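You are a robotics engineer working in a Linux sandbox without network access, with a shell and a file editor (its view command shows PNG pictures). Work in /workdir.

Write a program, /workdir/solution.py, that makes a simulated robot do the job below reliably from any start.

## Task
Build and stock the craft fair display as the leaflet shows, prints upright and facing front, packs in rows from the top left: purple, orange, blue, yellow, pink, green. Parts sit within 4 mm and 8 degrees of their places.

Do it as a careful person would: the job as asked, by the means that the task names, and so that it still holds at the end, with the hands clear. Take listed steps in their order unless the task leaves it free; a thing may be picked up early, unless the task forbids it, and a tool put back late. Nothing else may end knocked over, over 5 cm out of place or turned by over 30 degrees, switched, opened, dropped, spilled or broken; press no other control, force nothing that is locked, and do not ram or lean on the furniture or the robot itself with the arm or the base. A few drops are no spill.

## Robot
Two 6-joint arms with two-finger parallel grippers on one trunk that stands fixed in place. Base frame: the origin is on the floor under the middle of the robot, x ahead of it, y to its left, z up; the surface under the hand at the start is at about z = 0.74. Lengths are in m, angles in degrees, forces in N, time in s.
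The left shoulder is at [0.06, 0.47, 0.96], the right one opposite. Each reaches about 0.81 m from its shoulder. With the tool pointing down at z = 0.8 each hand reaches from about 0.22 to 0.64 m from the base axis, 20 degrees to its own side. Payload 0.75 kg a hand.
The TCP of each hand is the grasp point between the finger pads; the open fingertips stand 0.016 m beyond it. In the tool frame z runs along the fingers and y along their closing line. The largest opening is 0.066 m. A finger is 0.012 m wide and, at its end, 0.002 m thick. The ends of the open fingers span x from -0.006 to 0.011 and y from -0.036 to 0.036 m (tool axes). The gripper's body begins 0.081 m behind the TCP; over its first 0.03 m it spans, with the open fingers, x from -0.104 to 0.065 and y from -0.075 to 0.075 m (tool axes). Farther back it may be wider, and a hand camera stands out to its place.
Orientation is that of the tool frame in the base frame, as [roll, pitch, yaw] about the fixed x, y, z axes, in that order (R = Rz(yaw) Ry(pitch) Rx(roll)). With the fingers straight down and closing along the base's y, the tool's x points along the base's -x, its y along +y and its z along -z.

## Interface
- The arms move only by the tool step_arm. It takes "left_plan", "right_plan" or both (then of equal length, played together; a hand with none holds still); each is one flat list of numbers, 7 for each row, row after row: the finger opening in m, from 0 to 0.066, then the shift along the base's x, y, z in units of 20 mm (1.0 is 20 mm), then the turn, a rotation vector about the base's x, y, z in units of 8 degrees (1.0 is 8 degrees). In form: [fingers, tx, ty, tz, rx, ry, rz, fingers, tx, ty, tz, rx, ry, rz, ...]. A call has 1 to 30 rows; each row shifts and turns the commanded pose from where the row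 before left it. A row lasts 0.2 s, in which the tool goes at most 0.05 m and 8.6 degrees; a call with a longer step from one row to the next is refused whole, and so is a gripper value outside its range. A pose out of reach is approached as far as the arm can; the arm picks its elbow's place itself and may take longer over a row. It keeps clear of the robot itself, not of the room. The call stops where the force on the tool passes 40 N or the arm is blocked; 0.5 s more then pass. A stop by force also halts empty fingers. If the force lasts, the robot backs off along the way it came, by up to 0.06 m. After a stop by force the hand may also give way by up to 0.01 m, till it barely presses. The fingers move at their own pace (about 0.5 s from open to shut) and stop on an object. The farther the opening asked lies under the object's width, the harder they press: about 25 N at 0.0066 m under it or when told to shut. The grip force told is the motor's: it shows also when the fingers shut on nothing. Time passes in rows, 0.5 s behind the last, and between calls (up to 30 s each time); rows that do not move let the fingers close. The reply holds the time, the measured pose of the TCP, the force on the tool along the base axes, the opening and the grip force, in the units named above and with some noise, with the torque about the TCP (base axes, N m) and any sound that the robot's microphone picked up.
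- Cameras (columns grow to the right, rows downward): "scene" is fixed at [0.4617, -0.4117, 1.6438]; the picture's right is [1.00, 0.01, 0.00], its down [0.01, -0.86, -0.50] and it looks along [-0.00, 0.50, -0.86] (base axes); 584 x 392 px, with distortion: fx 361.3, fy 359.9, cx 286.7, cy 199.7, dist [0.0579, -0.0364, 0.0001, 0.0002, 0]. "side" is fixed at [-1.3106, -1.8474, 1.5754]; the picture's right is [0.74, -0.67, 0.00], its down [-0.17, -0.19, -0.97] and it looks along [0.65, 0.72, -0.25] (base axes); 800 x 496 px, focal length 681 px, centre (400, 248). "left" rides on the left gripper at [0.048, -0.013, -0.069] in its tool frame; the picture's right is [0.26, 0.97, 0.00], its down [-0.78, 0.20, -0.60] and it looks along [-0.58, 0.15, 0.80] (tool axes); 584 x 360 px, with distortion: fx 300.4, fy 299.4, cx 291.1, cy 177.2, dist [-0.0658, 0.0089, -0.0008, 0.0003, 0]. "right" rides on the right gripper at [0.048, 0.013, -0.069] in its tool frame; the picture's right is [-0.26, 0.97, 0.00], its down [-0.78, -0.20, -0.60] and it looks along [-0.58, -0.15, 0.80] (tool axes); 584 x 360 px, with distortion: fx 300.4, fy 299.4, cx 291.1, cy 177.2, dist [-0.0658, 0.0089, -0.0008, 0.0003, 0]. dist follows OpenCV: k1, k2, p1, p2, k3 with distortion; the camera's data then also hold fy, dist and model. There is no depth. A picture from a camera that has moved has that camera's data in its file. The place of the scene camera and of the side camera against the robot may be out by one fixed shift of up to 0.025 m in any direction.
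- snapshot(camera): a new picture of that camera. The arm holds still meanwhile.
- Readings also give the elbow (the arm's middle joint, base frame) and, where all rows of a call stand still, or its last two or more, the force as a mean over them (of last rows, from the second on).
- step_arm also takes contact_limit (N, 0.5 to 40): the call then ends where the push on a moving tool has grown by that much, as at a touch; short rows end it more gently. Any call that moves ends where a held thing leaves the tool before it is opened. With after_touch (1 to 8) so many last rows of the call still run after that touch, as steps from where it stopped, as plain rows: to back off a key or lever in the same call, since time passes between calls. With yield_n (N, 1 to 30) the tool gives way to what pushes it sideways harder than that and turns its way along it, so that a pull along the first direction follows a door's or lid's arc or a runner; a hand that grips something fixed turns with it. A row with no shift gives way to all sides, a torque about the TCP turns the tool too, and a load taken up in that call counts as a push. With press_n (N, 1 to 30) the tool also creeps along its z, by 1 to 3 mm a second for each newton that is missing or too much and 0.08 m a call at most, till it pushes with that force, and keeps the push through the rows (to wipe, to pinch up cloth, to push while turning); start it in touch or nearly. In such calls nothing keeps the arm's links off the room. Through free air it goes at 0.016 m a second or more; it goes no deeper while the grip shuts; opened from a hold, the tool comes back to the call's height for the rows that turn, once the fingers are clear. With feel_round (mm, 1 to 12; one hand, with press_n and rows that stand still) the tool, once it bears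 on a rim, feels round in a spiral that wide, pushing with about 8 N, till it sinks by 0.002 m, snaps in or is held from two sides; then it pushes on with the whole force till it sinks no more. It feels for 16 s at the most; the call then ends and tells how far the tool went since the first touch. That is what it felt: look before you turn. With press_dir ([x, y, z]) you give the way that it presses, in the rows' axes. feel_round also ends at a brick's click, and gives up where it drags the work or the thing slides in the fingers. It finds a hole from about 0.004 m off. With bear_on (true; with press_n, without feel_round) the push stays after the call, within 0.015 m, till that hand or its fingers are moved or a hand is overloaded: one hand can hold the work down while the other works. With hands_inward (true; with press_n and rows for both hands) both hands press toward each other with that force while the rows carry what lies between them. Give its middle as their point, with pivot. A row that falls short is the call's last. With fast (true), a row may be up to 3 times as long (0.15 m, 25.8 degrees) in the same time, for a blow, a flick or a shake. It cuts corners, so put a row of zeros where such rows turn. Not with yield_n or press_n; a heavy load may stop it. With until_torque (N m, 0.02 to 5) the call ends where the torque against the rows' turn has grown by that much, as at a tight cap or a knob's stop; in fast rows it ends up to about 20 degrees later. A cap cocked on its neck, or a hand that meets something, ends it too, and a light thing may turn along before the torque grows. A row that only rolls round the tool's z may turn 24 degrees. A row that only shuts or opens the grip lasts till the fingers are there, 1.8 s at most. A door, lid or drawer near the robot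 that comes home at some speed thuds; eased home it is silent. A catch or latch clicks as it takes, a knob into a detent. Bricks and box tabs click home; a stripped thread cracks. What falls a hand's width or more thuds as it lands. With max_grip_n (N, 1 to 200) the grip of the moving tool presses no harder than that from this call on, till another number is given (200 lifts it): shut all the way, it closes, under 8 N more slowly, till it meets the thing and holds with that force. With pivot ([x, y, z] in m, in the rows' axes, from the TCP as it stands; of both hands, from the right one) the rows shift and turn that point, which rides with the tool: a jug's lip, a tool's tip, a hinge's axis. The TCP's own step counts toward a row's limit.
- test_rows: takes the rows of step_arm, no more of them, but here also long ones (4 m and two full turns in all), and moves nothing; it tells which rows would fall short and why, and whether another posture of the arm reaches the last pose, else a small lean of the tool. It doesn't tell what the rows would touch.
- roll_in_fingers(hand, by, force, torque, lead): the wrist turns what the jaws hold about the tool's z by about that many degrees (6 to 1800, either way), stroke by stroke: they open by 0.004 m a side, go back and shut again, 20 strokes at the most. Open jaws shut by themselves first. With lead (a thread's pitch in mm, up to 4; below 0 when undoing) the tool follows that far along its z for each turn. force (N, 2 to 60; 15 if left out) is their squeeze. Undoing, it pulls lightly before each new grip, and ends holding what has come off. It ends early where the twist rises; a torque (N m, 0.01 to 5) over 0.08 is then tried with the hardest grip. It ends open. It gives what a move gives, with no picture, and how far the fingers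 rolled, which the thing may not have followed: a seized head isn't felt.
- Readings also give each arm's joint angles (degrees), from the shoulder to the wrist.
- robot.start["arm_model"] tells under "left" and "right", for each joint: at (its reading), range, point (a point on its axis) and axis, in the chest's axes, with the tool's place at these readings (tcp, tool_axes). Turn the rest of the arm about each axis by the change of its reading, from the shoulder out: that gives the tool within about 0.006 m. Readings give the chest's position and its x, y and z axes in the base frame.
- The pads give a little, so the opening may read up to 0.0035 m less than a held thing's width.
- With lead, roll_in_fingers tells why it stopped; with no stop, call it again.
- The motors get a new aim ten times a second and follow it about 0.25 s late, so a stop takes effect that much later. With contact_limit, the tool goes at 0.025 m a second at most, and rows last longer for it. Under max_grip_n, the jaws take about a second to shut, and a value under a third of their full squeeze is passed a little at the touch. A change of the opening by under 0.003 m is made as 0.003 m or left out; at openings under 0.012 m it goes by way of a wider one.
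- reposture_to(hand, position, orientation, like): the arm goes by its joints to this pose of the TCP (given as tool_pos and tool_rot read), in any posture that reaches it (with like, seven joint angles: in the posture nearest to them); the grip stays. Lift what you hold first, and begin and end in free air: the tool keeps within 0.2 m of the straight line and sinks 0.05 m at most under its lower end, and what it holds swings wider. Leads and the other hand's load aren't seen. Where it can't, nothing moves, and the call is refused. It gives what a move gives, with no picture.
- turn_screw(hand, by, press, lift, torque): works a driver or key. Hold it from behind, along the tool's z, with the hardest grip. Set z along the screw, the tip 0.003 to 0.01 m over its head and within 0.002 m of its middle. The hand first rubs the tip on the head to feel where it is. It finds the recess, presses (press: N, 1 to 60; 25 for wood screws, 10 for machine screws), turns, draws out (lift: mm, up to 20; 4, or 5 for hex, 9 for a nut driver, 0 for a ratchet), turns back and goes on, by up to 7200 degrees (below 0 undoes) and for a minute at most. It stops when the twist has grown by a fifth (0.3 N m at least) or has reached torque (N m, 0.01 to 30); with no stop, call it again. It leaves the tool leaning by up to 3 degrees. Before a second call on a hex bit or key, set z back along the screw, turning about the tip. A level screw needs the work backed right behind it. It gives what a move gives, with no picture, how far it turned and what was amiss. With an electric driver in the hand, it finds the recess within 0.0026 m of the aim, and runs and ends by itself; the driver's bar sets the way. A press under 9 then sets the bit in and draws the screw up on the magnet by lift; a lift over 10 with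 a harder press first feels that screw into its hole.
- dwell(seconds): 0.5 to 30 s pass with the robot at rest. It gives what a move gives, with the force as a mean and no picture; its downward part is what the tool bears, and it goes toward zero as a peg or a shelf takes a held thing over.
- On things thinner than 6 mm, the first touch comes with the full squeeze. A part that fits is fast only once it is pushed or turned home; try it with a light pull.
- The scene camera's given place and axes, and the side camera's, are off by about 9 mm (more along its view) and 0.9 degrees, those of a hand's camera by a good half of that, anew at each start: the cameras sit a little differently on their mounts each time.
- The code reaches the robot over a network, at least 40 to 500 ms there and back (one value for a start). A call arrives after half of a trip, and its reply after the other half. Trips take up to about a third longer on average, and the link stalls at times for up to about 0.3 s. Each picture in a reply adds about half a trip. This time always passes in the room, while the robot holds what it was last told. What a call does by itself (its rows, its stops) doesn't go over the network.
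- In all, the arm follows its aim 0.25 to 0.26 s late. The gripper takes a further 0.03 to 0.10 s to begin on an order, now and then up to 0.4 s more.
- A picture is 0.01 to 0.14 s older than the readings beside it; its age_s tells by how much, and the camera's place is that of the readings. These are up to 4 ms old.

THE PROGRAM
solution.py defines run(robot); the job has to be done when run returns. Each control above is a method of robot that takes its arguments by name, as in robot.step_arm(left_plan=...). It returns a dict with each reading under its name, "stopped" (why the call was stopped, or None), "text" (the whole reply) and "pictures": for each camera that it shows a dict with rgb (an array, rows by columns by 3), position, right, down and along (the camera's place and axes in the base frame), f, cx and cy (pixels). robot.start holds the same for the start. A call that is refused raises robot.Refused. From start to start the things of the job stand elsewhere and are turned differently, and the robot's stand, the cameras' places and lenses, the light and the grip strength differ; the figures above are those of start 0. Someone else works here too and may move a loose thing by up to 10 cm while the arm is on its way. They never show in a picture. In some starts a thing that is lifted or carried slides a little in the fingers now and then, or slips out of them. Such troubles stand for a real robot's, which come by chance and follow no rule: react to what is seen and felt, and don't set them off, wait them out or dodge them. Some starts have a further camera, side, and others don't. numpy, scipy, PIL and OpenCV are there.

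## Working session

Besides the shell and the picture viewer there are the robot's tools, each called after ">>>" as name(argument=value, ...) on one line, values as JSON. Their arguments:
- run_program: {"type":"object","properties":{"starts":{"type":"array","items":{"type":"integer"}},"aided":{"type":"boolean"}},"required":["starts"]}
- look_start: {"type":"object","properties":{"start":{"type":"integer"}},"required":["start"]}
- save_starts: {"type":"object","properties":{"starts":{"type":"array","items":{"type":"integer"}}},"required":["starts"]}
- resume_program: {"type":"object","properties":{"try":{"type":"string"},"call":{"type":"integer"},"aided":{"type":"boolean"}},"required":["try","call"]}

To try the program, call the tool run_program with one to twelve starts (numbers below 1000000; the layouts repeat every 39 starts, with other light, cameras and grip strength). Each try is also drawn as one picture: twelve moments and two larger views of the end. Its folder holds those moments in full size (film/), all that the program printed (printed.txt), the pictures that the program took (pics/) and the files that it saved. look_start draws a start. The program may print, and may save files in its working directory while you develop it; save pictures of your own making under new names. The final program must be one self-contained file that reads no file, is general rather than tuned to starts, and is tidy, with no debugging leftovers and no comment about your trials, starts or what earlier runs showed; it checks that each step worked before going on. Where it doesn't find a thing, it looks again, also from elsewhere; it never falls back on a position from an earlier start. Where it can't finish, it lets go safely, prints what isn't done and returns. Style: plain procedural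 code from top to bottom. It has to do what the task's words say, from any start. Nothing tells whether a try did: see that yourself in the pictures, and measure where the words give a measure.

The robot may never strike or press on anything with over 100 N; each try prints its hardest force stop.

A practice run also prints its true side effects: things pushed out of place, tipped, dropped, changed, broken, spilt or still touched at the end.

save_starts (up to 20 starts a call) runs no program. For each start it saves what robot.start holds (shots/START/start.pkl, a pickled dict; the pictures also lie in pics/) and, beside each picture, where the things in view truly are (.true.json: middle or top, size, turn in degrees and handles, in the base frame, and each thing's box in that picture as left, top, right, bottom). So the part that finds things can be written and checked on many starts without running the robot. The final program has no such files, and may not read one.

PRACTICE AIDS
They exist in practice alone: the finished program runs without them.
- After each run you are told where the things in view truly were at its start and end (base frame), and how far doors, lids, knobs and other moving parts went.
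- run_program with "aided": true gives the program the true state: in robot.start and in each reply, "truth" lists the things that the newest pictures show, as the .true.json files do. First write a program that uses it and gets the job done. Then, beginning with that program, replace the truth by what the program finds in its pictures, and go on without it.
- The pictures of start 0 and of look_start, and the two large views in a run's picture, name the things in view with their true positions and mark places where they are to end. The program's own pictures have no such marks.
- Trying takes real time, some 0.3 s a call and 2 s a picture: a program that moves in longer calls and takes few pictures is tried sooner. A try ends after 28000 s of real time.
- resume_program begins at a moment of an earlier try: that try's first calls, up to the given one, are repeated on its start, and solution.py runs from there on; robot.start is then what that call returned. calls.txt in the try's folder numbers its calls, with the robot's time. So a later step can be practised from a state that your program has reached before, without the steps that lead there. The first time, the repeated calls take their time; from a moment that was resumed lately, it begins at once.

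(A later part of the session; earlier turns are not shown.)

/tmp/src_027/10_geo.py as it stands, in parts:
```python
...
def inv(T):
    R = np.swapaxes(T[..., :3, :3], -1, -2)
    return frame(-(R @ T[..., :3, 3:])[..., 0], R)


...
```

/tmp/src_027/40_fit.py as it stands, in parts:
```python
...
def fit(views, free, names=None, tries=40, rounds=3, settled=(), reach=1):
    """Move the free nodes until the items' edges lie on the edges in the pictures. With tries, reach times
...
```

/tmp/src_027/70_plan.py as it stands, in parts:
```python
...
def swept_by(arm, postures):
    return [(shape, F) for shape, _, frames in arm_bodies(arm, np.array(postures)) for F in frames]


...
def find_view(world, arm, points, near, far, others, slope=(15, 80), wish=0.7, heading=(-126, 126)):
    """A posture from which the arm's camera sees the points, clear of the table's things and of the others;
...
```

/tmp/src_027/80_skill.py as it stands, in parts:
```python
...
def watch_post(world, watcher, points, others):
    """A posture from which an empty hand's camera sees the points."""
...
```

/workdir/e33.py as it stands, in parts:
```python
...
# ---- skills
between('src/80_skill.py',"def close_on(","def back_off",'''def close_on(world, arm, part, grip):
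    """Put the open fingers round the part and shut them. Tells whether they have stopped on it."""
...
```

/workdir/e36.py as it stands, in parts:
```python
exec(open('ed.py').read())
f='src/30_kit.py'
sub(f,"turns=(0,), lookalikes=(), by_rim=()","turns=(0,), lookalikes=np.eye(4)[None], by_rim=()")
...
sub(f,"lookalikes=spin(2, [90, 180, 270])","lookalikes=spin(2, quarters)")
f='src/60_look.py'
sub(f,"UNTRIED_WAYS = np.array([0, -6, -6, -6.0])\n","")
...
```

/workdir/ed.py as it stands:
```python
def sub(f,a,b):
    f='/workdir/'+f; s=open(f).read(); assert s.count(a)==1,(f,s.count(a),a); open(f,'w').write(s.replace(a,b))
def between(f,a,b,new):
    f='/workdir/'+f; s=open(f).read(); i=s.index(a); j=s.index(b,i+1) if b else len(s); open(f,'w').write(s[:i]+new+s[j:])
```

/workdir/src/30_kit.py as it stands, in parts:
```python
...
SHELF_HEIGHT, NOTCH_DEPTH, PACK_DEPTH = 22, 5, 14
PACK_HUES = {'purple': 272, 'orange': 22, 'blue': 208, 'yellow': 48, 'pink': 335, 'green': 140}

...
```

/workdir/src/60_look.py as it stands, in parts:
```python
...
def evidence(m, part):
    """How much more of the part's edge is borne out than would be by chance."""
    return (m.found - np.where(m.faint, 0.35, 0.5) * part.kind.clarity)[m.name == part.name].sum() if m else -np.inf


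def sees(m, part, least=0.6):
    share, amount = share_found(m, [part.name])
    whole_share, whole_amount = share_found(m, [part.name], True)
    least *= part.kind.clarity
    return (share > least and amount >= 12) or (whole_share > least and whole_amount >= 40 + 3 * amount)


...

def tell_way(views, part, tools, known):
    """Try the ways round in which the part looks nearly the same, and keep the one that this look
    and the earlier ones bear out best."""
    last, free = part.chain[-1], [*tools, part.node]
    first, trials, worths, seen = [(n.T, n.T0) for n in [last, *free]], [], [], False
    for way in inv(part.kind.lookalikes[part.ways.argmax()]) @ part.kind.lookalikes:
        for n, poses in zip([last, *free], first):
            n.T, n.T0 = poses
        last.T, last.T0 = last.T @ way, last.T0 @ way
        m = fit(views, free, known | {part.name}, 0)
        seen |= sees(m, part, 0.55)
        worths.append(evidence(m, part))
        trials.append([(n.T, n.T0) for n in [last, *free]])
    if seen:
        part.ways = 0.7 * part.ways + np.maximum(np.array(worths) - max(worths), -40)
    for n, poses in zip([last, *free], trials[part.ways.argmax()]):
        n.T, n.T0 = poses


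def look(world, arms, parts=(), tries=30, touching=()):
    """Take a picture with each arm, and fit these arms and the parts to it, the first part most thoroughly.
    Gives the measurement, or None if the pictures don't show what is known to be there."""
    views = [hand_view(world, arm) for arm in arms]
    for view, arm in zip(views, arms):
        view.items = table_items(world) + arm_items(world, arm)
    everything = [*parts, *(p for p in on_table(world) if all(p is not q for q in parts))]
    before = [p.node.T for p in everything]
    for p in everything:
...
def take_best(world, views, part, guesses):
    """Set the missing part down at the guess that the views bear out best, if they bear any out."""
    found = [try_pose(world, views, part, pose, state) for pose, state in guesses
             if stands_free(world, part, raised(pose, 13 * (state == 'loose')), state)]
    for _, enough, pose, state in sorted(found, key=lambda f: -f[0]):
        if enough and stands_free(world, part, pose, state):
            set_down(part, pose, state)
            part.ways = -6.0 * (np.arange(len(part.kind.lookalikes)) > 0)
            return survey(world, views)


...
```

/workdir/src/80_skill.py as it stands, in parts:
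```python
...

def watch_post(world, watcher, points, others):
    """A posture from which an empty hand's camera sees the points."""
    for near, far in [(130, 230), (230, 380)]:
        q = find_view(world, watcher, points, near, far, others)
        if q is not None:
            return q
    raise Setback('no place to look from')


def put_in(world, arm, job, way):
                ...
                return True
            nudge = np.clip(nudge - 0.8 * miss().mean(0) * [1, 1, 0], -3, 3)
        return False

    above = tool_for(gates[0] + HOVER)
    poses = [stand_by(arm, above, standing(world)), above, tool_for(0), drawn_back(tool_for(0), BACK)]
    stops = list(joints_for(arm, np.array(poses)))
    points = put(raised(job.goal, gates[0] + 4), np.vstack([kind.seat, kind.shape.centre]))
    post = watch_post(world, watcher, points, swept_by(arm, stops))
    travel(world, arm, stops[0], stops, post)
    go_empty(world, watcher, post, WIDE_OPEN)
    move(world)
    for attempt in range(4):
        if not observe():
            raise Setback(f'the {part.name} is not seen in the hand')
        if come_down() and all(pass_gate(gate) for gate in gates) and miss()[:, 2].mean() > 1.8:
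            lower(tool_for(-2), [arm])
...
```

```bash
cd /workdir && cat src/70_plan.py
```

```text
# ---------------------------------------------------------------- planning: room, routes and views

MARGIN, BACK, HOVER = 24, 38, 18
PARKED = np.array([12, -15, 100, 0, 85, 0.0])


def pose_of(part):
    return chain_frame(part.chain)


def in_hand(arm):
    return chain_frame(arm.part.chain[1:])


def other_arm(world, arm):
    return world.arms[arm is world.arms[0]]


def finger_gap(arm):
    return int(round(arm.grip_width if arm.part else arm.opening))


def fixed(world):
    """What stands fast, as obstacles."""
    return ([(shape, world.base.T if name == 'base' else np.eye(4)) for name, shape in world.fixtures.items()]
            + [(shape, np.eye(4)) for shape in world.room] + [(world.stand, world.arms[0].first_base @ inv(world.arms[0].shoulder))])


def bulks(parts):
    return [(p.kind.bulk, pose_of(p)) for p in parts]


def standing(world, but=None):
    return fixed(world) + bulks(p for p in on_table(world) if p is not but)


def arm_bodies(arm, q, opening=None):
    """The shapes of an arm and of what it holds, with their clouds and their frames at q."""
    upper, fore, tool = arm_frames(arm, q)
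    shapes = [hand_shape(arm.side, finger_gap(arm) if opening is None else opening), *link_shapes()]
    bodies = [(shape, shape.cloud, F) for shape, F in zip(shapes, (tool, upper, fore))]
    if arm.part:
        bodies.append((arm.part.kind.bulk, arm.part.kind.cloud, tool @ in_hand(arm)))
    return bodies


def swept_by(arm, postures):
    return [(shape, F) for shape, _, frames in arm_bodies(arm, np.array(postures)) for F in frames]


def room_for(arm, q, obstacles, most=MARGIN, opening=None):
    room = np.full(len(q), float(most))
    for _, cloud, frames in arm_bodies(arm, q, opening):
        close_in(room, cloud, frames, obstacles)
    return room


def posture_cost(q):
    """The price of a nearly stretched elbow or a nearly straight wrist; inf beyond the joints' limits."""
    cost = (np.maximum(48 - q[..., 2], 0) / 14) ** 2 + (np.maximum(32 - q[..., 4], 0) / 10) ** 2
    return np.where(((q > LOW) & (q < HIGH)).all(-1), cost, np.inf)


def room_cost(room):
    return np.where(room > 2.5, (12 / np.maximum(room, 1)) ** 2, np.inf)


def swing_cost(q, r):
    return np.abs((q - r) * [2, 2, 1.5, 1, 1, 1]).max(-1) / 100


def joint_line(arm, a, b):
    """Postures from a to b, with the rows that it takes to get to each."""
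    path = np.linspace(a, b, int(np.abs((b - a) * [7, 7, 5, 2, 2, 1]).max() / 9) + 2)
    tool = tool_at(arm, path)
    far, angle = gap(tool[:-1], tool[1:])
    rows = np.maximum.reduce([far / 40, angle / 7.6, np.abs(np.diff(path, axis=0)).max(1) / 9])
    return path, np.r_[0, np.cumsum(rows + 1e-6)]


def escapes(arm, q):
    """Postures next to q that lead away from the table."""
    tool = tool_at(arm, q)
    moved = joints_for(arm, np.array([raised(tool, 45), raised(tool, 100), raised(drawn_back(tool, 50), 15)]))
    options = np.vstack([moved, q - np.outer([7, 14, 24], np.eye(6)[1])])
    return [q] + list(options[np.isfinite(posture_cost(options)) & (np.abs(options - q).max(1) < 50)])


def find_route(arm, goal, obstacles):
    """The quickest route found that keeps its distance, with the most that it falls short of that distance."""
    start, rng = arm.plan[-1], np.random.default_rng(0)
    ends = np.array([start, goal])
    end_tools, end_room = tool_at(arm, ends), room_for(arm, ends, obstacles)
    checked = {}

    def overhang(path):
        """A mild price on carrying a part out to the table's front edge."""
        x = tool_at(arm, path)[:, 0, 3]
        return min(min(-190, end_tools[:, 0, 3].min() - 20) - x.min(), 60) / 20 if arm.part else -np.inf

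    def shortfall(a, b):
        key = (*a, *b)
        if key not in checked:
            path = joint_line(arm, a, b)[0]
            far, angle = zip(*(gap(T, tool_at(arm, path)) for T in end_tools))
            wanted = (end_room[:, None] - 1.5 + 0.2 * (np.array(far) + np.array(angle))).min(0)
            checked[key] = max((np.minimum(wanted, MARGIN) - room_for(arm, path, obstacles)).max(), overhang(path))
        return checked[key]

    def duration(route):
        return swing_cost(np.array(route[:-1]), np.array(route[1:])).sum()

    pairs = list(itertools.product(escapes(arm, start), escapes(arm, goal)))
    detours = np.clip((start + goal) / 2 + rng.normal([-8, -20, 10, 0, 0, 0], [15, 15, 15, 20, 20, 20], (12, 6)), LOW, HIGH)
    plain = sorted(([start, a, b, goal] for a, b in pairs), key=duration)
    roundabout = sorted(([start, a, c, b, goal] for a, b in pairs for c in detours), key=duration)
    best = None, np.inf
    for route in plain + roundabout:
        short = -np.inf
        for k in np.argsort([np.abs(b - a).max() for a, b in zip(route, route[1:])]):
            if short < best[1]:
                short = max(short, shortfall(route[k], route[k + 1]))
        if short < best[1]:
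            best = route, short
        if best[1] <= 0 or len(checked) > (160 if best[1] > 4 else 70):
            break
    return best


def follow(arm, route):
    """Queue a route, slower at its ends and bends."""
    for a, b in zip(route, route[1:]):
        path, rows = joint_line(arm, a, b)
        if rows[-1] > 0.01:
            pace = np.ones(int(np.ceil(rows[-1] + 1.2)))
            pace[0], pace[-1] = 0.5, 0.3
            at = np.cumsum(pace) / pace.sum() * rows[-1]
            add_rows(arm, np.array([np.interp(at, rows, joint) for joint in path.T]).T)


def make_way(world, arm, bodies, refuge):
    """Queue a move of the arm toward the posture refuge, till it is well clear of the bodies."""
    tool = tool_at(arm, arm.plan[-1])
    options = np.vstack([joints_for(arm, np.array([raised(tool, 70), raised(drawn_back(tool, 70), 60)])),
                         np.linspace(escapes(arm, arm.plan[-1])[-1], PARKED, 7)])
    options = options[np.isfinite(posture_cost(options))] if refuge is None else refuge[None]
    clear = np.flatnonzero(room_for(arm, options, bodies + standing(world), MARGIN + 20) >= MARGIN + 20 * (refuge is None))
    travel(world, arm, options[clear[0]] if len(clear) else PARKED)


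def travel(world, arm, goal, then=(), refuge=None):
    """Queue a safe move to the posture goal, with the other arm clear of it and of the postures in then."""
    other, table = other_arm(world, arm), standing(world)
    if len(then) and room_for(arm, np.array([goal, *then]), swept_by(other, other.plan[-1:])).min() < MARGIN:
        make_way(world, other, swept_by(arm, [arm.plan[-1], goal, *then]), refuge)
    route, short = find_route(arm, goal, table + swept_by(other, other.plan[-1:]))
    if short > 4 and len(then) and not other.part and np.abs(other.plan[-1] - PARKED).max() > 5:
        travel(world, other, PARKED)
        return travel(world, arm, goal)
    if short > MARGIN - 10:
        raise Setback(f'no free way for the {arm.name} arm')
    path, meanwhile = np.vstack([joint_line(arm, a, b)[0] for a, b in zip(route, route[1:])]), other.plan[len(arm.rows):-1]
    if meanwhile and room_for(arm, path[::2], swept_by(other, meanwhile[::2]), MARGIN + 10).min() < MARGIN + 10:
        pause(arm, len(other.rows) - len(arm.rows))
    pause(other, max(len(arm.rows) - len(other.rows), 0) * bool(other.rows))
    follow(arm, route)


def stand_by(arm, T, obstacles):
    """A pose near T that has room for the errors of a quick move, and from which the way to T is straight."""
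    ways = unit([Z, Z - 0.4 * X, Z - X, Z + 0.4 * X, Z - T[:3, 2]])
    steps = np.arange(0, 85, 12.0)
    poses = frame(ways[:, None] * steps[:, None]) @ T
    q = joints_for(arm, poses.reshape(-1, 4, 4))
    room = np.where(np.isfinite(posture_cost(q)), room_for(arm, q, obstacles, MARGIN - 2), -9).reshape(len(ways), -1)
    usable = np.cumprod(room > room[:, :1] - 1, 1)
    return poses[np.unravel_index(np.argmax(usable * (100 + room - 0.08 * steps)), room.shape)]


def hidden(eye, points, obstacles):
    blocked = np.zeros(len(points), bool)
    for shape, T in obstacles:
        local = inv(T)
        blocked |= ray_hits(shape, put(local, eye), (points - eye) @ local[:3, :3].T) < 1
    return blocked


def past_fingers(arm, points):
    """Which points, given in the frame of the arm's camera, lie in its picture and clear of its open fingers."""
    rays, eye = cells((-0.95, 0.96), (-0.55, 0.56), 0.025) + Z, arm.mount.T
    clear = ~hidden(put(eye, 12 * Z), put(eye, 300 * rays.reshape(-1, 3)), [(hand_shape(arm.side, WIDE_OPEN), np.eye(4))])
    clear = np.pad(clear.reshape(rays.shape[:2]), 1)
    index = np.round((points[..., :2] / np.maximum(points[..., 2:], 1) - rays[0, 0, :2]) / 0.025).astype(int) + 1
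    index = np.clip(index, 0, np.array(clear.shape) - 1)
    return clear[index[..., 0], index[..., 1]]


def find_view(world, arm, points, near, far, others, slope=(15, 80), wish=0.7, heading=(-126, 126)):
    """A posture from which the arm's camera sees the points, clear of the table's things and of the others;
    None if there is none. wish is what the sight is worth against the way there."""
    rng, count = np.random.default_rng(world.effort), 5000
    down, heading, distance = (rng.uniform(*span, count) for span in (np.radians(slope), np.radians(heading), (near, far)))
    sight = np.c_[np.cos(down) * np.cos(heading), np.cos(down) * np.sin(heading), -np.sin(down)]
    right = unit(np.cross(sight, rng.normal(size=(count, 3))))
    targets = points.mean(0) + rng.normal(size=(count, 3)) * points.std(0) / 2
    cameras = frame(targets - sight * distance[:, None], np.stack([right, np.cross(sight, right), sight], -1)) @ spin(0, 9)
    q = joints_for(arm, cameras @ inv(arm.mount.T))
    cost = 0.5 * posture_cost(q) + 1.2 * swing_cost(q, arm.plan[-1]) + distance / 100
    cameras, q, cost = (v[np.isfinite(cost)] for v in (cameras, q, cost))
    framed = past_fingers(arm, put(inv(cameras), points))
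    order = np.argsort(cost + wish / (framed.mean(1) + 0.02) ** 1.5)
    obstacles, chosen = standing(world) + others, []
    for some in np.array_split(order, 1 + len(order) // 200):
        chosen += list(some[room_for(arm, q[some], obstacles, MARGIN + 6, WIDE_OPEN) >= MARGIN + 6][:40 - len(chosen)])
        if len(chosen) >= 20:
            break
    for k in chosen:
        cost[k] += wish / ((framed[k] & ~hidden(cameras[k, :3, 3], points, obstacles)).mean() + 0.02) ** 1.5
    return q[min(chosen, key=lambda k: cost[k])] if chosen else None


# ---------------------------------------------------------------- planning: grips and handovers

HANDOVER_COST = 7


def some_grips(grips, rows):
    return Bag(T=grips.T[rows], width=grips.width[rows], cost=grips.cost[rows], lean=grips.lean, sink=grips.sink)


def held_grip(arm):
    return Bag(T=inv(in_hand(arm))[None], width=np.array([arm.grip_width]), cost=np.zeros(1), lean=np.eye(4), sink=0)


def grip_costs(kind, grips):
    """The price of a grip by itself: far from the part's middle, its weight has a long lever."""
    return grips.cost + (length(put(grips.T, PAD) - kind.shape.centre) / 60) ** 2


def station_costs(arm, kind, grips, pose, lift, obstacles):
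    """The price of taking or leaving the part at pose with each grip, and the posture there."""
    T = pose @ grips.lean @ grips.T
    stops = np.stack([T, drawn_back(T, 12), drawn_back(T, 25), drawn_back(T, BACK), raised(T, lift / 2), raised(T, lift)])
    q = joints_for(arm, stops[[0, 3, 5]])
    lever = (np.cross(put(pose, kind.shape.centre) - put(T, PAD), Z) * T[:, :3, 1]).sum(1)
    looking_up = np.maximum((T @ arm.mount.T)[:, 2, 2] + 0.5, 0)
    cost = posture_cost(q).max(0) + (lever / 30) ** 2 + 3 * looking_up + swing_cost(q[0], PARKED) / 2
    cost[np.abs(q - q[0]).max((0, 2)) > 40] = np.inf
    for width in np.unique(grips.width):
        rows = np.flatnonzero(np.isfinite(cost) & (grips.width == width))
        room = np.full(len(rows), 14.0)
        for k, stop in enumerate(stops[:, rows]):
            close_in(room, hand_shape(arm.side, opening_for(width) if k < 4 else int(width)).cloud, stop, obstacles)
        close_in(room, link_shapes()[1].cloud, arm_frames(arm, q[0, rows])[1], obstacles)
        cost[rows] += room_cost(room)
    return cost, q[0]


def hands_room(giver, given, taken):
    """The room between the two hands for each pair of grips, as one comes in and the other leaves."""
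    room = np.full(len(given.T), 16.0)
    for a, b in set(zip(given.width, taken.width)):
        rows = np.flatnonzero((given.width == a) & (taken.width == b))
        part = room[rows]
        for leave, come in [(0, 0), (0, 19), (19, 0), (0, BACK), (BACK, 0)]:
            frames = inv(drawn_back(given.T[rows], leave)) @ drawn_back(taken.T[rows], come)
            close_in(part, hand_shape(-giver.side, opening_for(b)).cloud, frames,
                     [(hand_shape(giver.side, opening_for(a)), np.eye(4))])
        room[rows] = part
    return room


def best_pairs(giver, given, before, taken, after, limit, count=4):
    """The cheapest pairs of grips that fit on the part together, as (price, giver's grip, taker's grip)."""
    i, j = np.flatnonzero(before < limit), np.flatnonzero(after < limit)
    i, j = np.repeat(i, len(j)), np.tile(j, len(i))
    spine = np.array([(3, 0, 10), (0, 0, -10), (0, 0, -30), (0, 0, -50), (0, 0, -85), (0, 60, -85), (0, -60, -85),
                      (50, 0, -80), (-85, 0, -115), (0, 0, -140)])
    girth = np.array([8, 13, 20, 26, 22, 18, 18, 10, 20, 38])
    order = np.argsort(before[i] + after[j], kind='stable')
    pairs = []
    for first in range(0, min(len(order), 60000), 1500):
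        a, b = i[order[first:first + 1500]], j[order[first:first + 1500]]
        if before[a[0]] + after[b[0]] + 1 > limit:
            break
        apart = length(put(given.T[a], spine)[:, :, None] - put(taken.T[b], spine)[:, None]) - girth - girth[:, None]
        likely = apart.min((1, 2)) > np.where(np.maximum(given.width[a], taken.width[b]) > 30, -8, 4)
        a, b = a[likely], b[likely]
        price = before[a] + after[b] + 1.5 * room_cost(hands_room(giver, some_grips(given, a), some_grips(taken, b)))
        pairs = sorted(pairs + [p for p in zip(price, a, b) if p[0] < limit])[:count]
        if len(pairs) == count:
            limit = pairs[-1][0]
    return pairs


def find_meeting(world, giver, given, taken, near, onward, part):
    """Where in the air the part can change hands: its pose, or None. near and onward are the two arms'
    postures before and after; given and taken are single grips."""
    taker, rng, count = other_arm(world, giver), np.random.default_rng(world.effort), 3000
    between = (giver.base[:3, 3] + taker.base[:3, 3]) / 2
    middles = np.c_[rng.uniform(-150, -30, count), between[1] + rng.uniform(-110, 110, count), rng.uniform(150, 290, count)]
    swings = rng.normal(size=(count, 3)) * rng.uniform(10, 80, (count, 1))
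    R = Rotation.from_rotvec(swings, degrees=True).as_matrix() @ (tool_at(giver, near) @ inv(given.T[0]))[:3, :3]
    poses = frame(middles, R) @ frame(-part.kind.shape.centre)
    stops = [joints_for(arm, np.stack([poses @ g.T, drawn_back(poses @ g.T, BACK + 15)])) for arm, g in ((giver, given), (taker, taken))]
    cost = 2 * (swing_cost(stops[0][0], near) + swing_cost(stops[1][0], onward)) + swing_cost(stops[1][0], taker.q)
    for q in stops:
        cost += 2 * posture_cost(q - [0, 0, 12, 0, 8, 0]).max(0) + np.where(np.abs(q[1] - q[0]).max(1) < 30, 0, np.inf)
    chosen = np.argsort(cost)[:150]
    chosen = chosen[np.isfinite(cost[chosen])]
    room, table = np.full(len(chosen), MARGIN + 6.0), standing(world, part)
    close_in(room, part.kind.cloud, poses[chosen], table)
    for arm, q, grip in zip((giver, taker), stops, (given, taken)):
        for k in (0, 1):
            close_in(room, hand_shape(arm.side, opening_for(grip.width[0])).cloud, tool_at(arm, q[k, chosen]), table)
    for k in chosen[room >= MARGIN + 6][:20]:
        bodies = [arm_bodies(arm, q[:, k], 20)[:3] for arm, q in zip((giver, taker), stops)]
        spare = np.full(2, float(MARGIN))
        for mine, theirs in (bodies, bodies[::-1]):
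            for _, cloud, frames in mine:
                close_in(spare, cloud, frames, [(shape, F[0]) for shape, _, F in theirs[1:]])
        if spare.min() >= MARGIN:
            return poses[k]
    return None


def ends_for(world, part, goal, lift, obstacles):
    """For each arm, the price of leaving the part at its goal with each grip, the way round and the posture."""
    ends = {}
    for arm in world.arms:
        found = [station_costs(arm, part.kind, part.kind.grips, goal @ spin(2, t), lift, obstacles) for t in part.kind.turns]
        cost, q = (np.array(column) for column in zip(*found))
        way, rows = cost.argmin(0), np.arange(cost.shape[1])
        ends[arm.name] = Bag(cost=cost[way, rows] + grip_costs(part.kind, part.kind.grips), q=q[way, rows])
    return ends


def plan_from(world, part, arm, grips, before, postures, ends, limit, twice=False):
    """The cheapest way on from one of the grips by a handover, or by two, as a plan; None if there is none."""
    taker, all_grips = other_arm(world, arm), part.kind.grips
    after, onward = ends[taker.name].cost, ends[taker.name].q
    if twice:
        between, after = grip_costs(part.kind, all_grips), np.full(len(after), np.inf)
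        firsts = best_pairs(arm, grips, before, all_grips, between, limit, 300)
        usable = np.where(np.isin(np.arange(len(after)), [b for _, _, b in firsts]), between, np.inf)
        for price, a, _ in reversed(best_pairs(taker, all_grips, usable, all_grips, ends[arm.name].cost, limit, 12)):
            after[a] = price + HANDOVER_COST
        onward = np.tile(PARKED, (len(after), 1))
    for price, a, b in best_pairs(arm, grips, before, all_grips, after, limit - HANDOVER_COST, 8):
        given, taken = some_grips(grips, [a]), some_grips(all_grips, [b])
        pose = find_meeting(world, arm, given, taken, postures[a], onward[b], part)
        if pose is not None:
            return Bag(cost=price + HANDOVER_COST, part=part, arm=arm, grip=given, taken=taken, meeting=pose)
    return None


def lift_for(part):
    return (part.kind.depth if part.state == 'placed' else 12 * (part.state == 'stored')) + HOVER + 6


def ways_to_take(world, part, pose, obstacles):
    """For each arm and each set of grips: the price of taking the part at pose with each grip, and the posture."""
    for arm, grips in itertools.product(world.arms, [part.kind.grips] + part.kind.makeshifts * (part.state == 'loose')):
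        yield arm, grips, *station_costs(arm, part.kind, grips, pose, lift_for(part), obstacles)


def plan_pick(world, parts, ends, limit=90):
    """The cheapest of the parts to bring to the goal, with the arm and the grip to take it by.
    After repeated setbacks, the choice is varied."""
    best, starts, rng = None, [], np.random.default_rng(world.effort)
    for part in parts:
        for arm, grips, cost, q in ways_to_take(world, part, pose_of(part), standing(world, part)):
            cost = cost + rng.random(len(cost)) * 5 * max(world.effort - 1, 0)
            starts.append((cost + grip_costs(part.kind, grips), q, part, arm, grips))
            if not grips.sink:
                total = cost + grips.cost - part.kind.grips.cost + ends[arm.name].cost + swing_cost(q, ends[arm.name].q)
                if total.min() < limit:
                    limit = total.min()
                    best = Bag(cost=limit, part=part, arm=arm, grip=some_grips(grips, [total.argmin()]), taken=None)
    for twice in (False, True):
        for cost, q, part, arm, grips in sorted(starts, key=lambda s: s[0].min()):
            if cost.min() + HANDOVER_COST * (1 + 3 * twice) < limit:
                plan = plan_from(world, part, arm, grips, cost, q, ends, limit, twice)
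                if plan:
                    best, limit = plan, plan.cost
    return best
```

```bash
cd /workdir && cat > e37.py <<'E'
exec(open('ed.py').read())
f='src/60_look.py'
between(f,"def tell_way(","def look(",'''def tell_way(views, part, tools, known):
    """Try the ways round in which the part looks nearly the same, and keep the one that this look
    and the earlier ones bear out best. A print may be out of sight, so it takes more to turn a printed part."""
    last, free, now = part.chain[-1], [*tools, part.node], part.ways.argmax()
    first, trials, worths, seen = [(n.T, n.T0) for n in [last, *free]], [], np.zeros(len(part.ways)), False
    for k, way in enumerate(inv(part.kind.lookalikes[now]) @ part.kind.lookalikes):
        for n, poses in zip([last, *free], first):
            n.T, n.T0 = poses
        last.T, last.T0 = last.T @ way, last.T0 @ way
        m = fit(views, free, known | {part.name}, 0)
        seen |= sees(m, part, 0.55)
        worths[k] = evidence(m, part) + 3 * (k == now and part.sort in PRINTED)
        trials.append([(n.T, n.T0) for n in [last, *free]])
    if seen:
        part.ways = 0.7 * part.ways + np.maximum(worths - worths.max(), -40)
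    for n, poses in zip([last, *free], trials[part.ways.argmax()]):
        n.T, n.T0 = poses


''')
sub(f,"""            part.ways = -6.0 * (np.arange(len(part.kind.lookalikes)) > 0)
""","""            if state == 'loose' or len(part.ways) > 1:
                part.ways = -6.0 * (np.arange(len(part.kind.lookalikes)) > 0)
""")
sub('src/30_kit.py',"PACK_HUES =","PRINTED = ('sign', 'pack', 'tag')\nPACK_HUES =")
f='src/80_skill.py'
sub(f,'''def watch_post(world, watcher, points, others):
    """A posture from which an empty hand's camera sees the points."""
    for near, far in [(130, 230), (230, 380)]:
        q = find_view(world, watcher, points, near, far, others)
''','''def watch_post(world, watcher, points, others, frontal):
    """A posture from which an empty hand's camera sees the points; with frontal, from the front if it can."""
    for (steep, wide), (near, far) in itertools.product([(50, 45)] * frontal + [(80, 126)], [(130, 230), (230, 380)]):
        q = find_view(world, watcher, points, near, far, others, (15, steep), heading=(-wide, wide))
''')
sub(f,"post = watch_post(world, watcher, points, swept_by(arm, stops))","post = watch_post(world, watcher, points, swept_by(arm, stops), part.sort in PRINTED and len(part.ways) > 1)")
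E
python e37.py && grep -n "def between" -A8 ed.py; sed -n '/^def tell_way/,/^def look/p' src/60_look.py; python build.py dev 'DROPS=lambda seed,k: k>=3 and (k+seed)%4==0' && cat src/10_geo.py src/50_arm.py
```

```text
3:def between(f,a,b,new):
4-    f='/workdir/'+f; s=open(f).read(); i=s.index(a); j=s.index(b,i+1) if b else len(s); open(f,'w').write(s[:i]+new+s[j:])
def tell_way(views, part, tools, known):
    """Try the ways round in which the part looks nearly the same, and keep the one that this look
    and the earlier ones bear out best. A print may be out of sight, so it takes more to turn a printed part."""
    last, free, now = part.chain[-1], [*tools, part.node], part.ways.argmax()
    first, trials, worths, seen = [(n.T, n.T0) for n in [last, *free]], [], np.zeros(len(part.ways)), False
    for k, way in enumerate(inv(part.kind.lookalikes[now]) @ part.kind.lookalikes):
        for n, poses in zip([last, *free], first):
            n.T, n.T0 = poses
        last.T, last.T0 = last.T @ way, last.T0 @ way
        m = fit(views, free, known | {part.name}, 0)
        seen |= sees(m, part, 0.55)
        worths[k] = evidence(m, part) + 3 * (k == now and part.sort in PRINTED)
        trials.append([(n.T, n.T0) for n in [last, *free]])
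    if seen:
        part.ways = 0.7 * part.ways + np.maximum(worths - worths.max(), -40)
    for n, poses in zip([last, *free], trials[part.ways.argmax()]):
        n.T, n.T0 = poses


def look(world, arms, parts=(), tries=30, touching=()):
2564 lines
import itertools
from functools import lru_cache
from types import SimpleNamespace as Bag

import cv2
import numpy as np
from scipy.ndimage import gaussian_filter, map_coordinates
from scipy.optimize import least_squares, linear_sum_assignment
from scipy.spatial import ConvexHull
from scipy.spatial.transform import Rotation


# ---------------------------------------------------------------- rigid motions (mm, 4x4)

X, Y, Z = np.eye(3)


def length(v):
    return np.linalg.norm(v, axis=-1)


def unit(v):
    v = np.asarray(v, float)
    return v / (length(v)[..., None] + 1e-12)


def turn(axis, degrees):
    return Rotation.from_rotvec(np.multiply.outer(degrees, axis), degrees=True).as_matrix()


def spin(axis, degrees):
    i, j, a = (axis + 1) % 3, (axis + 2) % 3, np.radians(degrees)
    T = np.tile(np.eye(4), np.shape(a) + (1, 1))
    T[..., i, i] = T[..., j, j] = np.cos(a)
    T[..., j, i], T[..., i, j] = np.sin(a), -np.sin(a)
    return T


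def frame(p=(0, 0, 0), R=np.eye(3)):
    T = np.tile(np.eye(4), np.broadcast_shapes(np.shape(p)[:-1], np.shape(R)[:-2]) + (1, 1))
    T[..., :3, 3], T[..., :3, :3] = p, R
    return T


def inv(T):
    R = np.swapaxes(T[..., :3, :3], -1, -2)
    return frame(-(R @ T[..., :3, 3:])[..., 0], R)


def put(T, points):
    """Points carried by a frame, or by each of several frames."""
    origin = T[..., :3, 3] if np.ndim(points) == 1 or T.ndim == 2 else T[..., None, :3, 3]
    return np.asarray(points, float) @ np.swapaxes(T[..., :3, :3], -1, -2) + origin


def from_six(v):
    """A shift in mm and a rotation vector in degrees, as a frame."""
    v = np.asarray(v, float)
    return frame(v[..., :3], Rotation.from_rotvec(v[..., 3:], degrees=True).as_matrix())


def to_six(T):
    return np.concatenate([T[..., :3, 3], Rotation.from_matrix(T[..., :3, :3]).as_rotvec(degrees=True)], -1)


def raised(T, height):
    return frame(Z * height) @ T


def drawn_back(T, distance):
    return T @ frame(-Z * distance)


def gap(A, B):
    """Distance and angle between two frames."""
    v = to_six(inv(A) @ B)
    return length(v[..., :3]), length(v[..., 3:])


def carry_over(T):
    """The matrix that gives a small motion of a frame as the motion of the frame T that rides on it."""
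    R = T[:3, :3].T
    return np.block([[R, np.radians(R @ np.cross(np.eye(3), T[:3, 3]).T)], [0 * R, R]])


# ---------------------------------------------------------------- the arms: kinematics and their errors
# q is always as the motors read it. The pictures tell where the shoulder stands on the board,
# and how the true joints and the true tool differ from the readings.

SHOULDER, ELBOW, FOREARM, WRIST_TO_TCP = np.array([60, -470, 960]), np.array([59.5, 0, 300]), 300, 199.8
JOINTS = [(2, 0 * Z), (1, 0 * Z), (1, ELBOW), (2, FOREARM * Z), (1, 0 * Z), (2, 0 * Z)]
LOW, HIGH = np.array([-170, -95, 22, -165, 13, -168]), np.array([170, 66, 165, 165, 120, 168])
MOUNTS = {'left': [47.82, -12.71, -69.54, -31.16, -23.97, 72.44], 'right': [47.92, 12.8, -69.62, -25.68, -33.36, 100.79]}
ERROR_SIZES = np.r_[18, 18, 5, 0.15, 0.15, 1.5, spread(1.2, 0.25), 1.5, 1, 1, 3, 2.5, 3, 0.01, 0.3, 0.3, 1, 1, 0.01]
UNMODELLED = np.diag(np.square(spread(0.35, 0.08)))


def links(side, q):
    """The frames of the six joints and of the tool, from the shoulder."""
    frames = [np.eye(4)]
    for j, (axis, step) in enumerate(JOINTS):
        frames.append(frames[-1] @ frame(step) @ spin(axis, q[..., j] * (side if axis == 2 else 1)))
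    return frames[1:] + [frames[-1] @ frame(WRIST_TO_TCP * Z)]


def solve_joints(side, T):
    """Joints that bring the tool to T, from the shoulder; beyond its reach the arm is stretched."""
    wrist = T[..., :3, 3] - WRIST_TO_TCP * T[..., :3, 2]
    upper, crook = length(ELBOW), np.arctan2(ELBOW[0], ELBOW[2])
    bend = np.arccos(np.clip((length(wrist) ** 2 - upper ** 2 - FOREARM ** 2) / (2 * upper * FOREARM), -1, 1))
    lift = (np.arctan2(length(wrist[..., :2]), wrist[..., 2]) - crook
            - np.arctan2(FOREARM * np.sin(bend), upper + FOREARM * np.cos(bend)))
    q1, q2, q3 = np.degrees([np.arctan2(wrist[..., 1], wrist[..., 0]), lift, bend + crook])
    M = spin(1, -q2 - q3) @ spin(2, -q1) @ T
    q4, q5, q6 = np.degrees([np.arctan2(M[..., 1, 2], M[..., 0, 2]), np.arccos(np.clip(M[..., 2, 2], -1, 1)),
                             np.arctan2(M[..., 2, 1], -M[..., 2, 0])])
    return np.stack([side * q1, q2, q3, side * q4, q5, side * q6], -1)


def leverage(side, q):
    """The lever of the hand's weight about each joint, in half metres."""
    frames = links(side, q)
    weight = put(frames[-1], -100 * Z)
    return np.stack([np.cross(F[..., :3, axis], F[..., :3, 3] - weight)[..., 2] * (side if axis == 2 else 1)
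                     for F, (axis, _) in zip(frames, JOINTS)], -1) / 500


def error_model(arm, errors):
    """The errors are those of the shoulder's place, of the tool, of the joints' zeros, and the joints' sag."""
    return dict(side=arm.side, errors=errors, base=arm.first_base @ from_six(errors[:6]), tip=from_six(errors[6:12]),
                rest=np.zeros(6))


def joint_errors(arm, q):
    return arm.errors[12:18] + arm.errors[18:] * leverage(arm.side, q) + arm.rest


def arm_frames(arm, q):
    """Where the upper arm, the forearm and the tool truly are on the board."""
    frames = links(arm.side, q + joint_errors(arm, q))
    return arm.base @ frames[1], arm.base @ frames[2], arm.base @ frames[-1] @ arm.tip


def tool_at(arm, q):
    return arm_frames(arm, q)[2]


def joints_for(arm, T):
    q = solve_joints(arm.side, inv(arm.base) @ T @ inv(arm.tip))
    return q - joint_errors(arm, q - arm.errors[12:18])


def take_pose(arm, T):
    """Take in a reading of the tool's pose in the robot's frame."""
    q = solve_joints(arm.side, inv(arm.shoulder) @ T)
    arm.q, arm.rest = q, arm.rest * np.exp(-length(q - arm.q) / 40)
    arm.node.T = tool_at(arm, q)


def place_arm(arm, base):
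    """Begin to learn the arm's errors afresh, from a rough place of its shoulder."""
    arm.first_base, arm.fixes, arm.cov = base, [], np.diag(ERROR_SIZES ** 2)
    vars(arm).update(error_model(arm, np.zeros(24)))
    arm.node.T = tool_at(arm, arm.q)


def doubt_tool(arm):
    tools = np.array([tool_at(Bag(**error_model(arm, arm.errors + step)), arm.q) for step in 0.01 * np.eye(25, 24)])
    J = to_six(inv(tools[24]) @ tools[:24]).T * 100
    arm.node.T0, arm.node.cov = arm.node.T, J @ arm.cov @ J.T + UNMODELLED


def learn_errors(arm):
    """Keep what a fit has found out about the tool's pose, and fit the arm's errors to all such findings."""
    n, prior = arm.node, np.linalg.inv(arm.node.cov)
    found = np.linalg.inv(np.linalg.inv(n.post) - 0.999 * prior)
    arm.fixes.append((arm.q, inv(n.T), found @ prior @ to_six(inv(n.T) @ n.T0),
                      np.linalg.inv(np.linalg.cholesky(found + UNMODELLED))))
    q, back, shift, weight = map(np.array, zip(*(arm.fixes[:8] + arm.fixes[8:][-60:])))

    def misfit(errors):
        miss = np.einsum('kij,kj->ki', weight, to_six(back @ tool_at(Bag(**error_model(arm, errors)), q)) + shift)
        return np.r_[(miss / (1 + length(miss)[:, None] ** 2 / 25) ** 0.25).ravel(), errors / ERROR_SIZES]

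    result = least_squares(misfit, arm.errors, x_scale=ERROR_SIZES, ftol=1e-2, max_nfev=20)
    vars(arm).update(error_model(arm, result.x), cov=np.linalg.inv(result.jac.T @ result.jac))
    arm.rest = joints_for(arm, n.T) - arm.q


def read_tool(reply, name):
    R = Rotation.from_euler('xyz', reply[name + '_tool_rot'], degrees=True).as_matrix()
    return frame(np.array(reply[name + '_tool_pos']) * 1000, R)


def nearest_turn(columns):
    U, _, V = np.linalg.svd(np.column_stack(columns))
    return U @ V


def read_camera(picture):
    return frame(np.array(picture['position']) * 1000, nearest_turn([picture[k] for k in ('right', 'down', 'along')]))


def make_arm(start, name, side):
    shoulder, model = frame(SHOULDER * [1, side, 1]), start['arm_model'][name]
    tool = frame(np.array(model['tcp']) * 1000 + SHOULDER[2] * Z, nearest_turn(model['tool_axes']))
    q = solve_joints(side, inv(shoulder) @ tool)
    arm = Bag(name=name, side=side, shoulder=shoulder, node=node(tool), q=q, plan=[q], rows=[], part=None, grip_width=None,
              aim=tool, aim_known=False, bias=np.zeros(6), biases=[np.zeros(6)], heading=np.zeros(6), opening=WIDE_OPEN,
              width=start[name + '_width'] * 1000, reading=tool, stated_mounts=[],
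              mount=node(from_six(MOUNTS[name]), [3.5, 3.5, 7, 0.4, 0.4, 0.4]))
    place_arm(arm, shoulder)
    return arm


# ---------------------------------------------------------------- moving
# Rows are queued for each arm and then played together. A joint stays short of its aim by a slack that
# depends on the way it last went, by a droop under the hand's weight, and by a bias that is learned
# from each stop in free air.

SLACK, LOADED_SLACK = np.array([0.13, 0.2, 0.35, 0.12, 0.22, 0.15]), np.array([0, 0.65, 0, 0, 0, 0])
DROOP = np.array([0, -1.25, -0.55, -0.5, -0.6, 0])


def aim_for(arm, q):
    lever = leverage(arm.side, q)
    lead = arm.bias + DROOP * lever + (SLACK + LOADED_SLACK * np.abs(lever)) * arm.heading
    return arm.shoulder @ links(arm.side, q + lead)[-1]


def add_rows(arm, path):
    for k, q in enumerate(path):
        ahead = path[min(k + 1, len(path) - 1)] - arm.plan[-1]
        arm.heading = np.where(np.abs(ahead) > 0.2 * SLACK + 0.1 * LOADED_SLACK, np.sign(ahead), arm.heading)
        aim = aim_for(arm, q)
        shift, swing = aim[:3, 3] - arm.aim[:3, 3], to_six(aim @ inv(arm.aim))[3:]
        n = int(max(length(shift) / 49, length(swing) / 8.5)) + 1
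        arm.rows += [[arm.opening / 1000, *(shift / 20 / n), *(swing / 8 / n)]] * n
        arm.plan += [q] * n
        arm.aim = aim


def pause(arm, rows):
    arm.rows += [[arm.opening / 1000, 0, 0, 0, 0, 0, 0]] * rows
    arm.plan += arm.plan[-1:] * rows


def set_opening(arm, opening, rows=0):
    arm.opening = opening
    pause(arm, rows)


def glide(arm, T, step=12):
    """Queue a straight move of the tool, in rows of about step mm."""
    start = tool_at(arm, arm.plan[-1])
    move = to_six(inv(start) @ T)
    n = int(max(length(move[:3]) / step, length(move[3:]) / 4)) + 1
    path = joints_for(arm, start @ from_six(np.outer(np.arange(1, n + 1) / n, move)))
    add_rows(arm, np.clip(path, LOW - [4, 4, 5, 5, 8, 5], HIGH + [4, 3, 5, 5, 4, 5]))


def forget_push(arm):
    """Drop what the bias has taken up while the tool was held back by something."""
    arm.bias = np.median(arm.biases[-7:], 0)


def play(world, touching=()):
    """Run the queued rows. The arms in touching may bear on something. Gives the reason of a stop, or None."""
    moving = [arm for arm in world.arms if arm.rows]
    count, stopped = max([len(arm.rows) + 1 for arm in moving], default=0), None
    for arm in moving:
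        pause(arm, count - len(arm.rows))
    for first in range(0, count, 30):
        reply = world.robot.step_arm(**{arm.name + '_plan': [float(v) for row in arm.rows[first:first + 30] for v in row]
                                        for arm in moving})
        for arm in world.arms:
            arm.reading, arm.width = read_tool(reply, arm.name), reply[arm.name + '_width'] * 1000
            take_pose(arm, arm.reading)
        stopped = reply['stopped'] or ('out of reach' if 'out of reach' in reply['text'] else None)
        if stopped:
            break
    for arm in world.arms:
        free = arm.rows and all(arm is not other for other in touching)
        if (arm.rows and stopped) or (free and not arm.aim_known):
            forget_push(arm)
            arm.heading = arm.heading * (not stopped)
            arm.aim, arm.aim_known = aim_for(arm, arm.q), not stopped
        elif free:
            miss = gap(arm.node.T, tool_at(arm, arm.plan[-1]))[0]
            arm.bias = np.clip(arm.bias + min(0.7, 8 / (miss + 1)) * (arm.plan[-1] - arm.q), -6, 6)
            if miss < 3:
                arm.biases.append(arm.bias)
        arm.plan, arm.rows = [arm.q], []
    return stopped
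```

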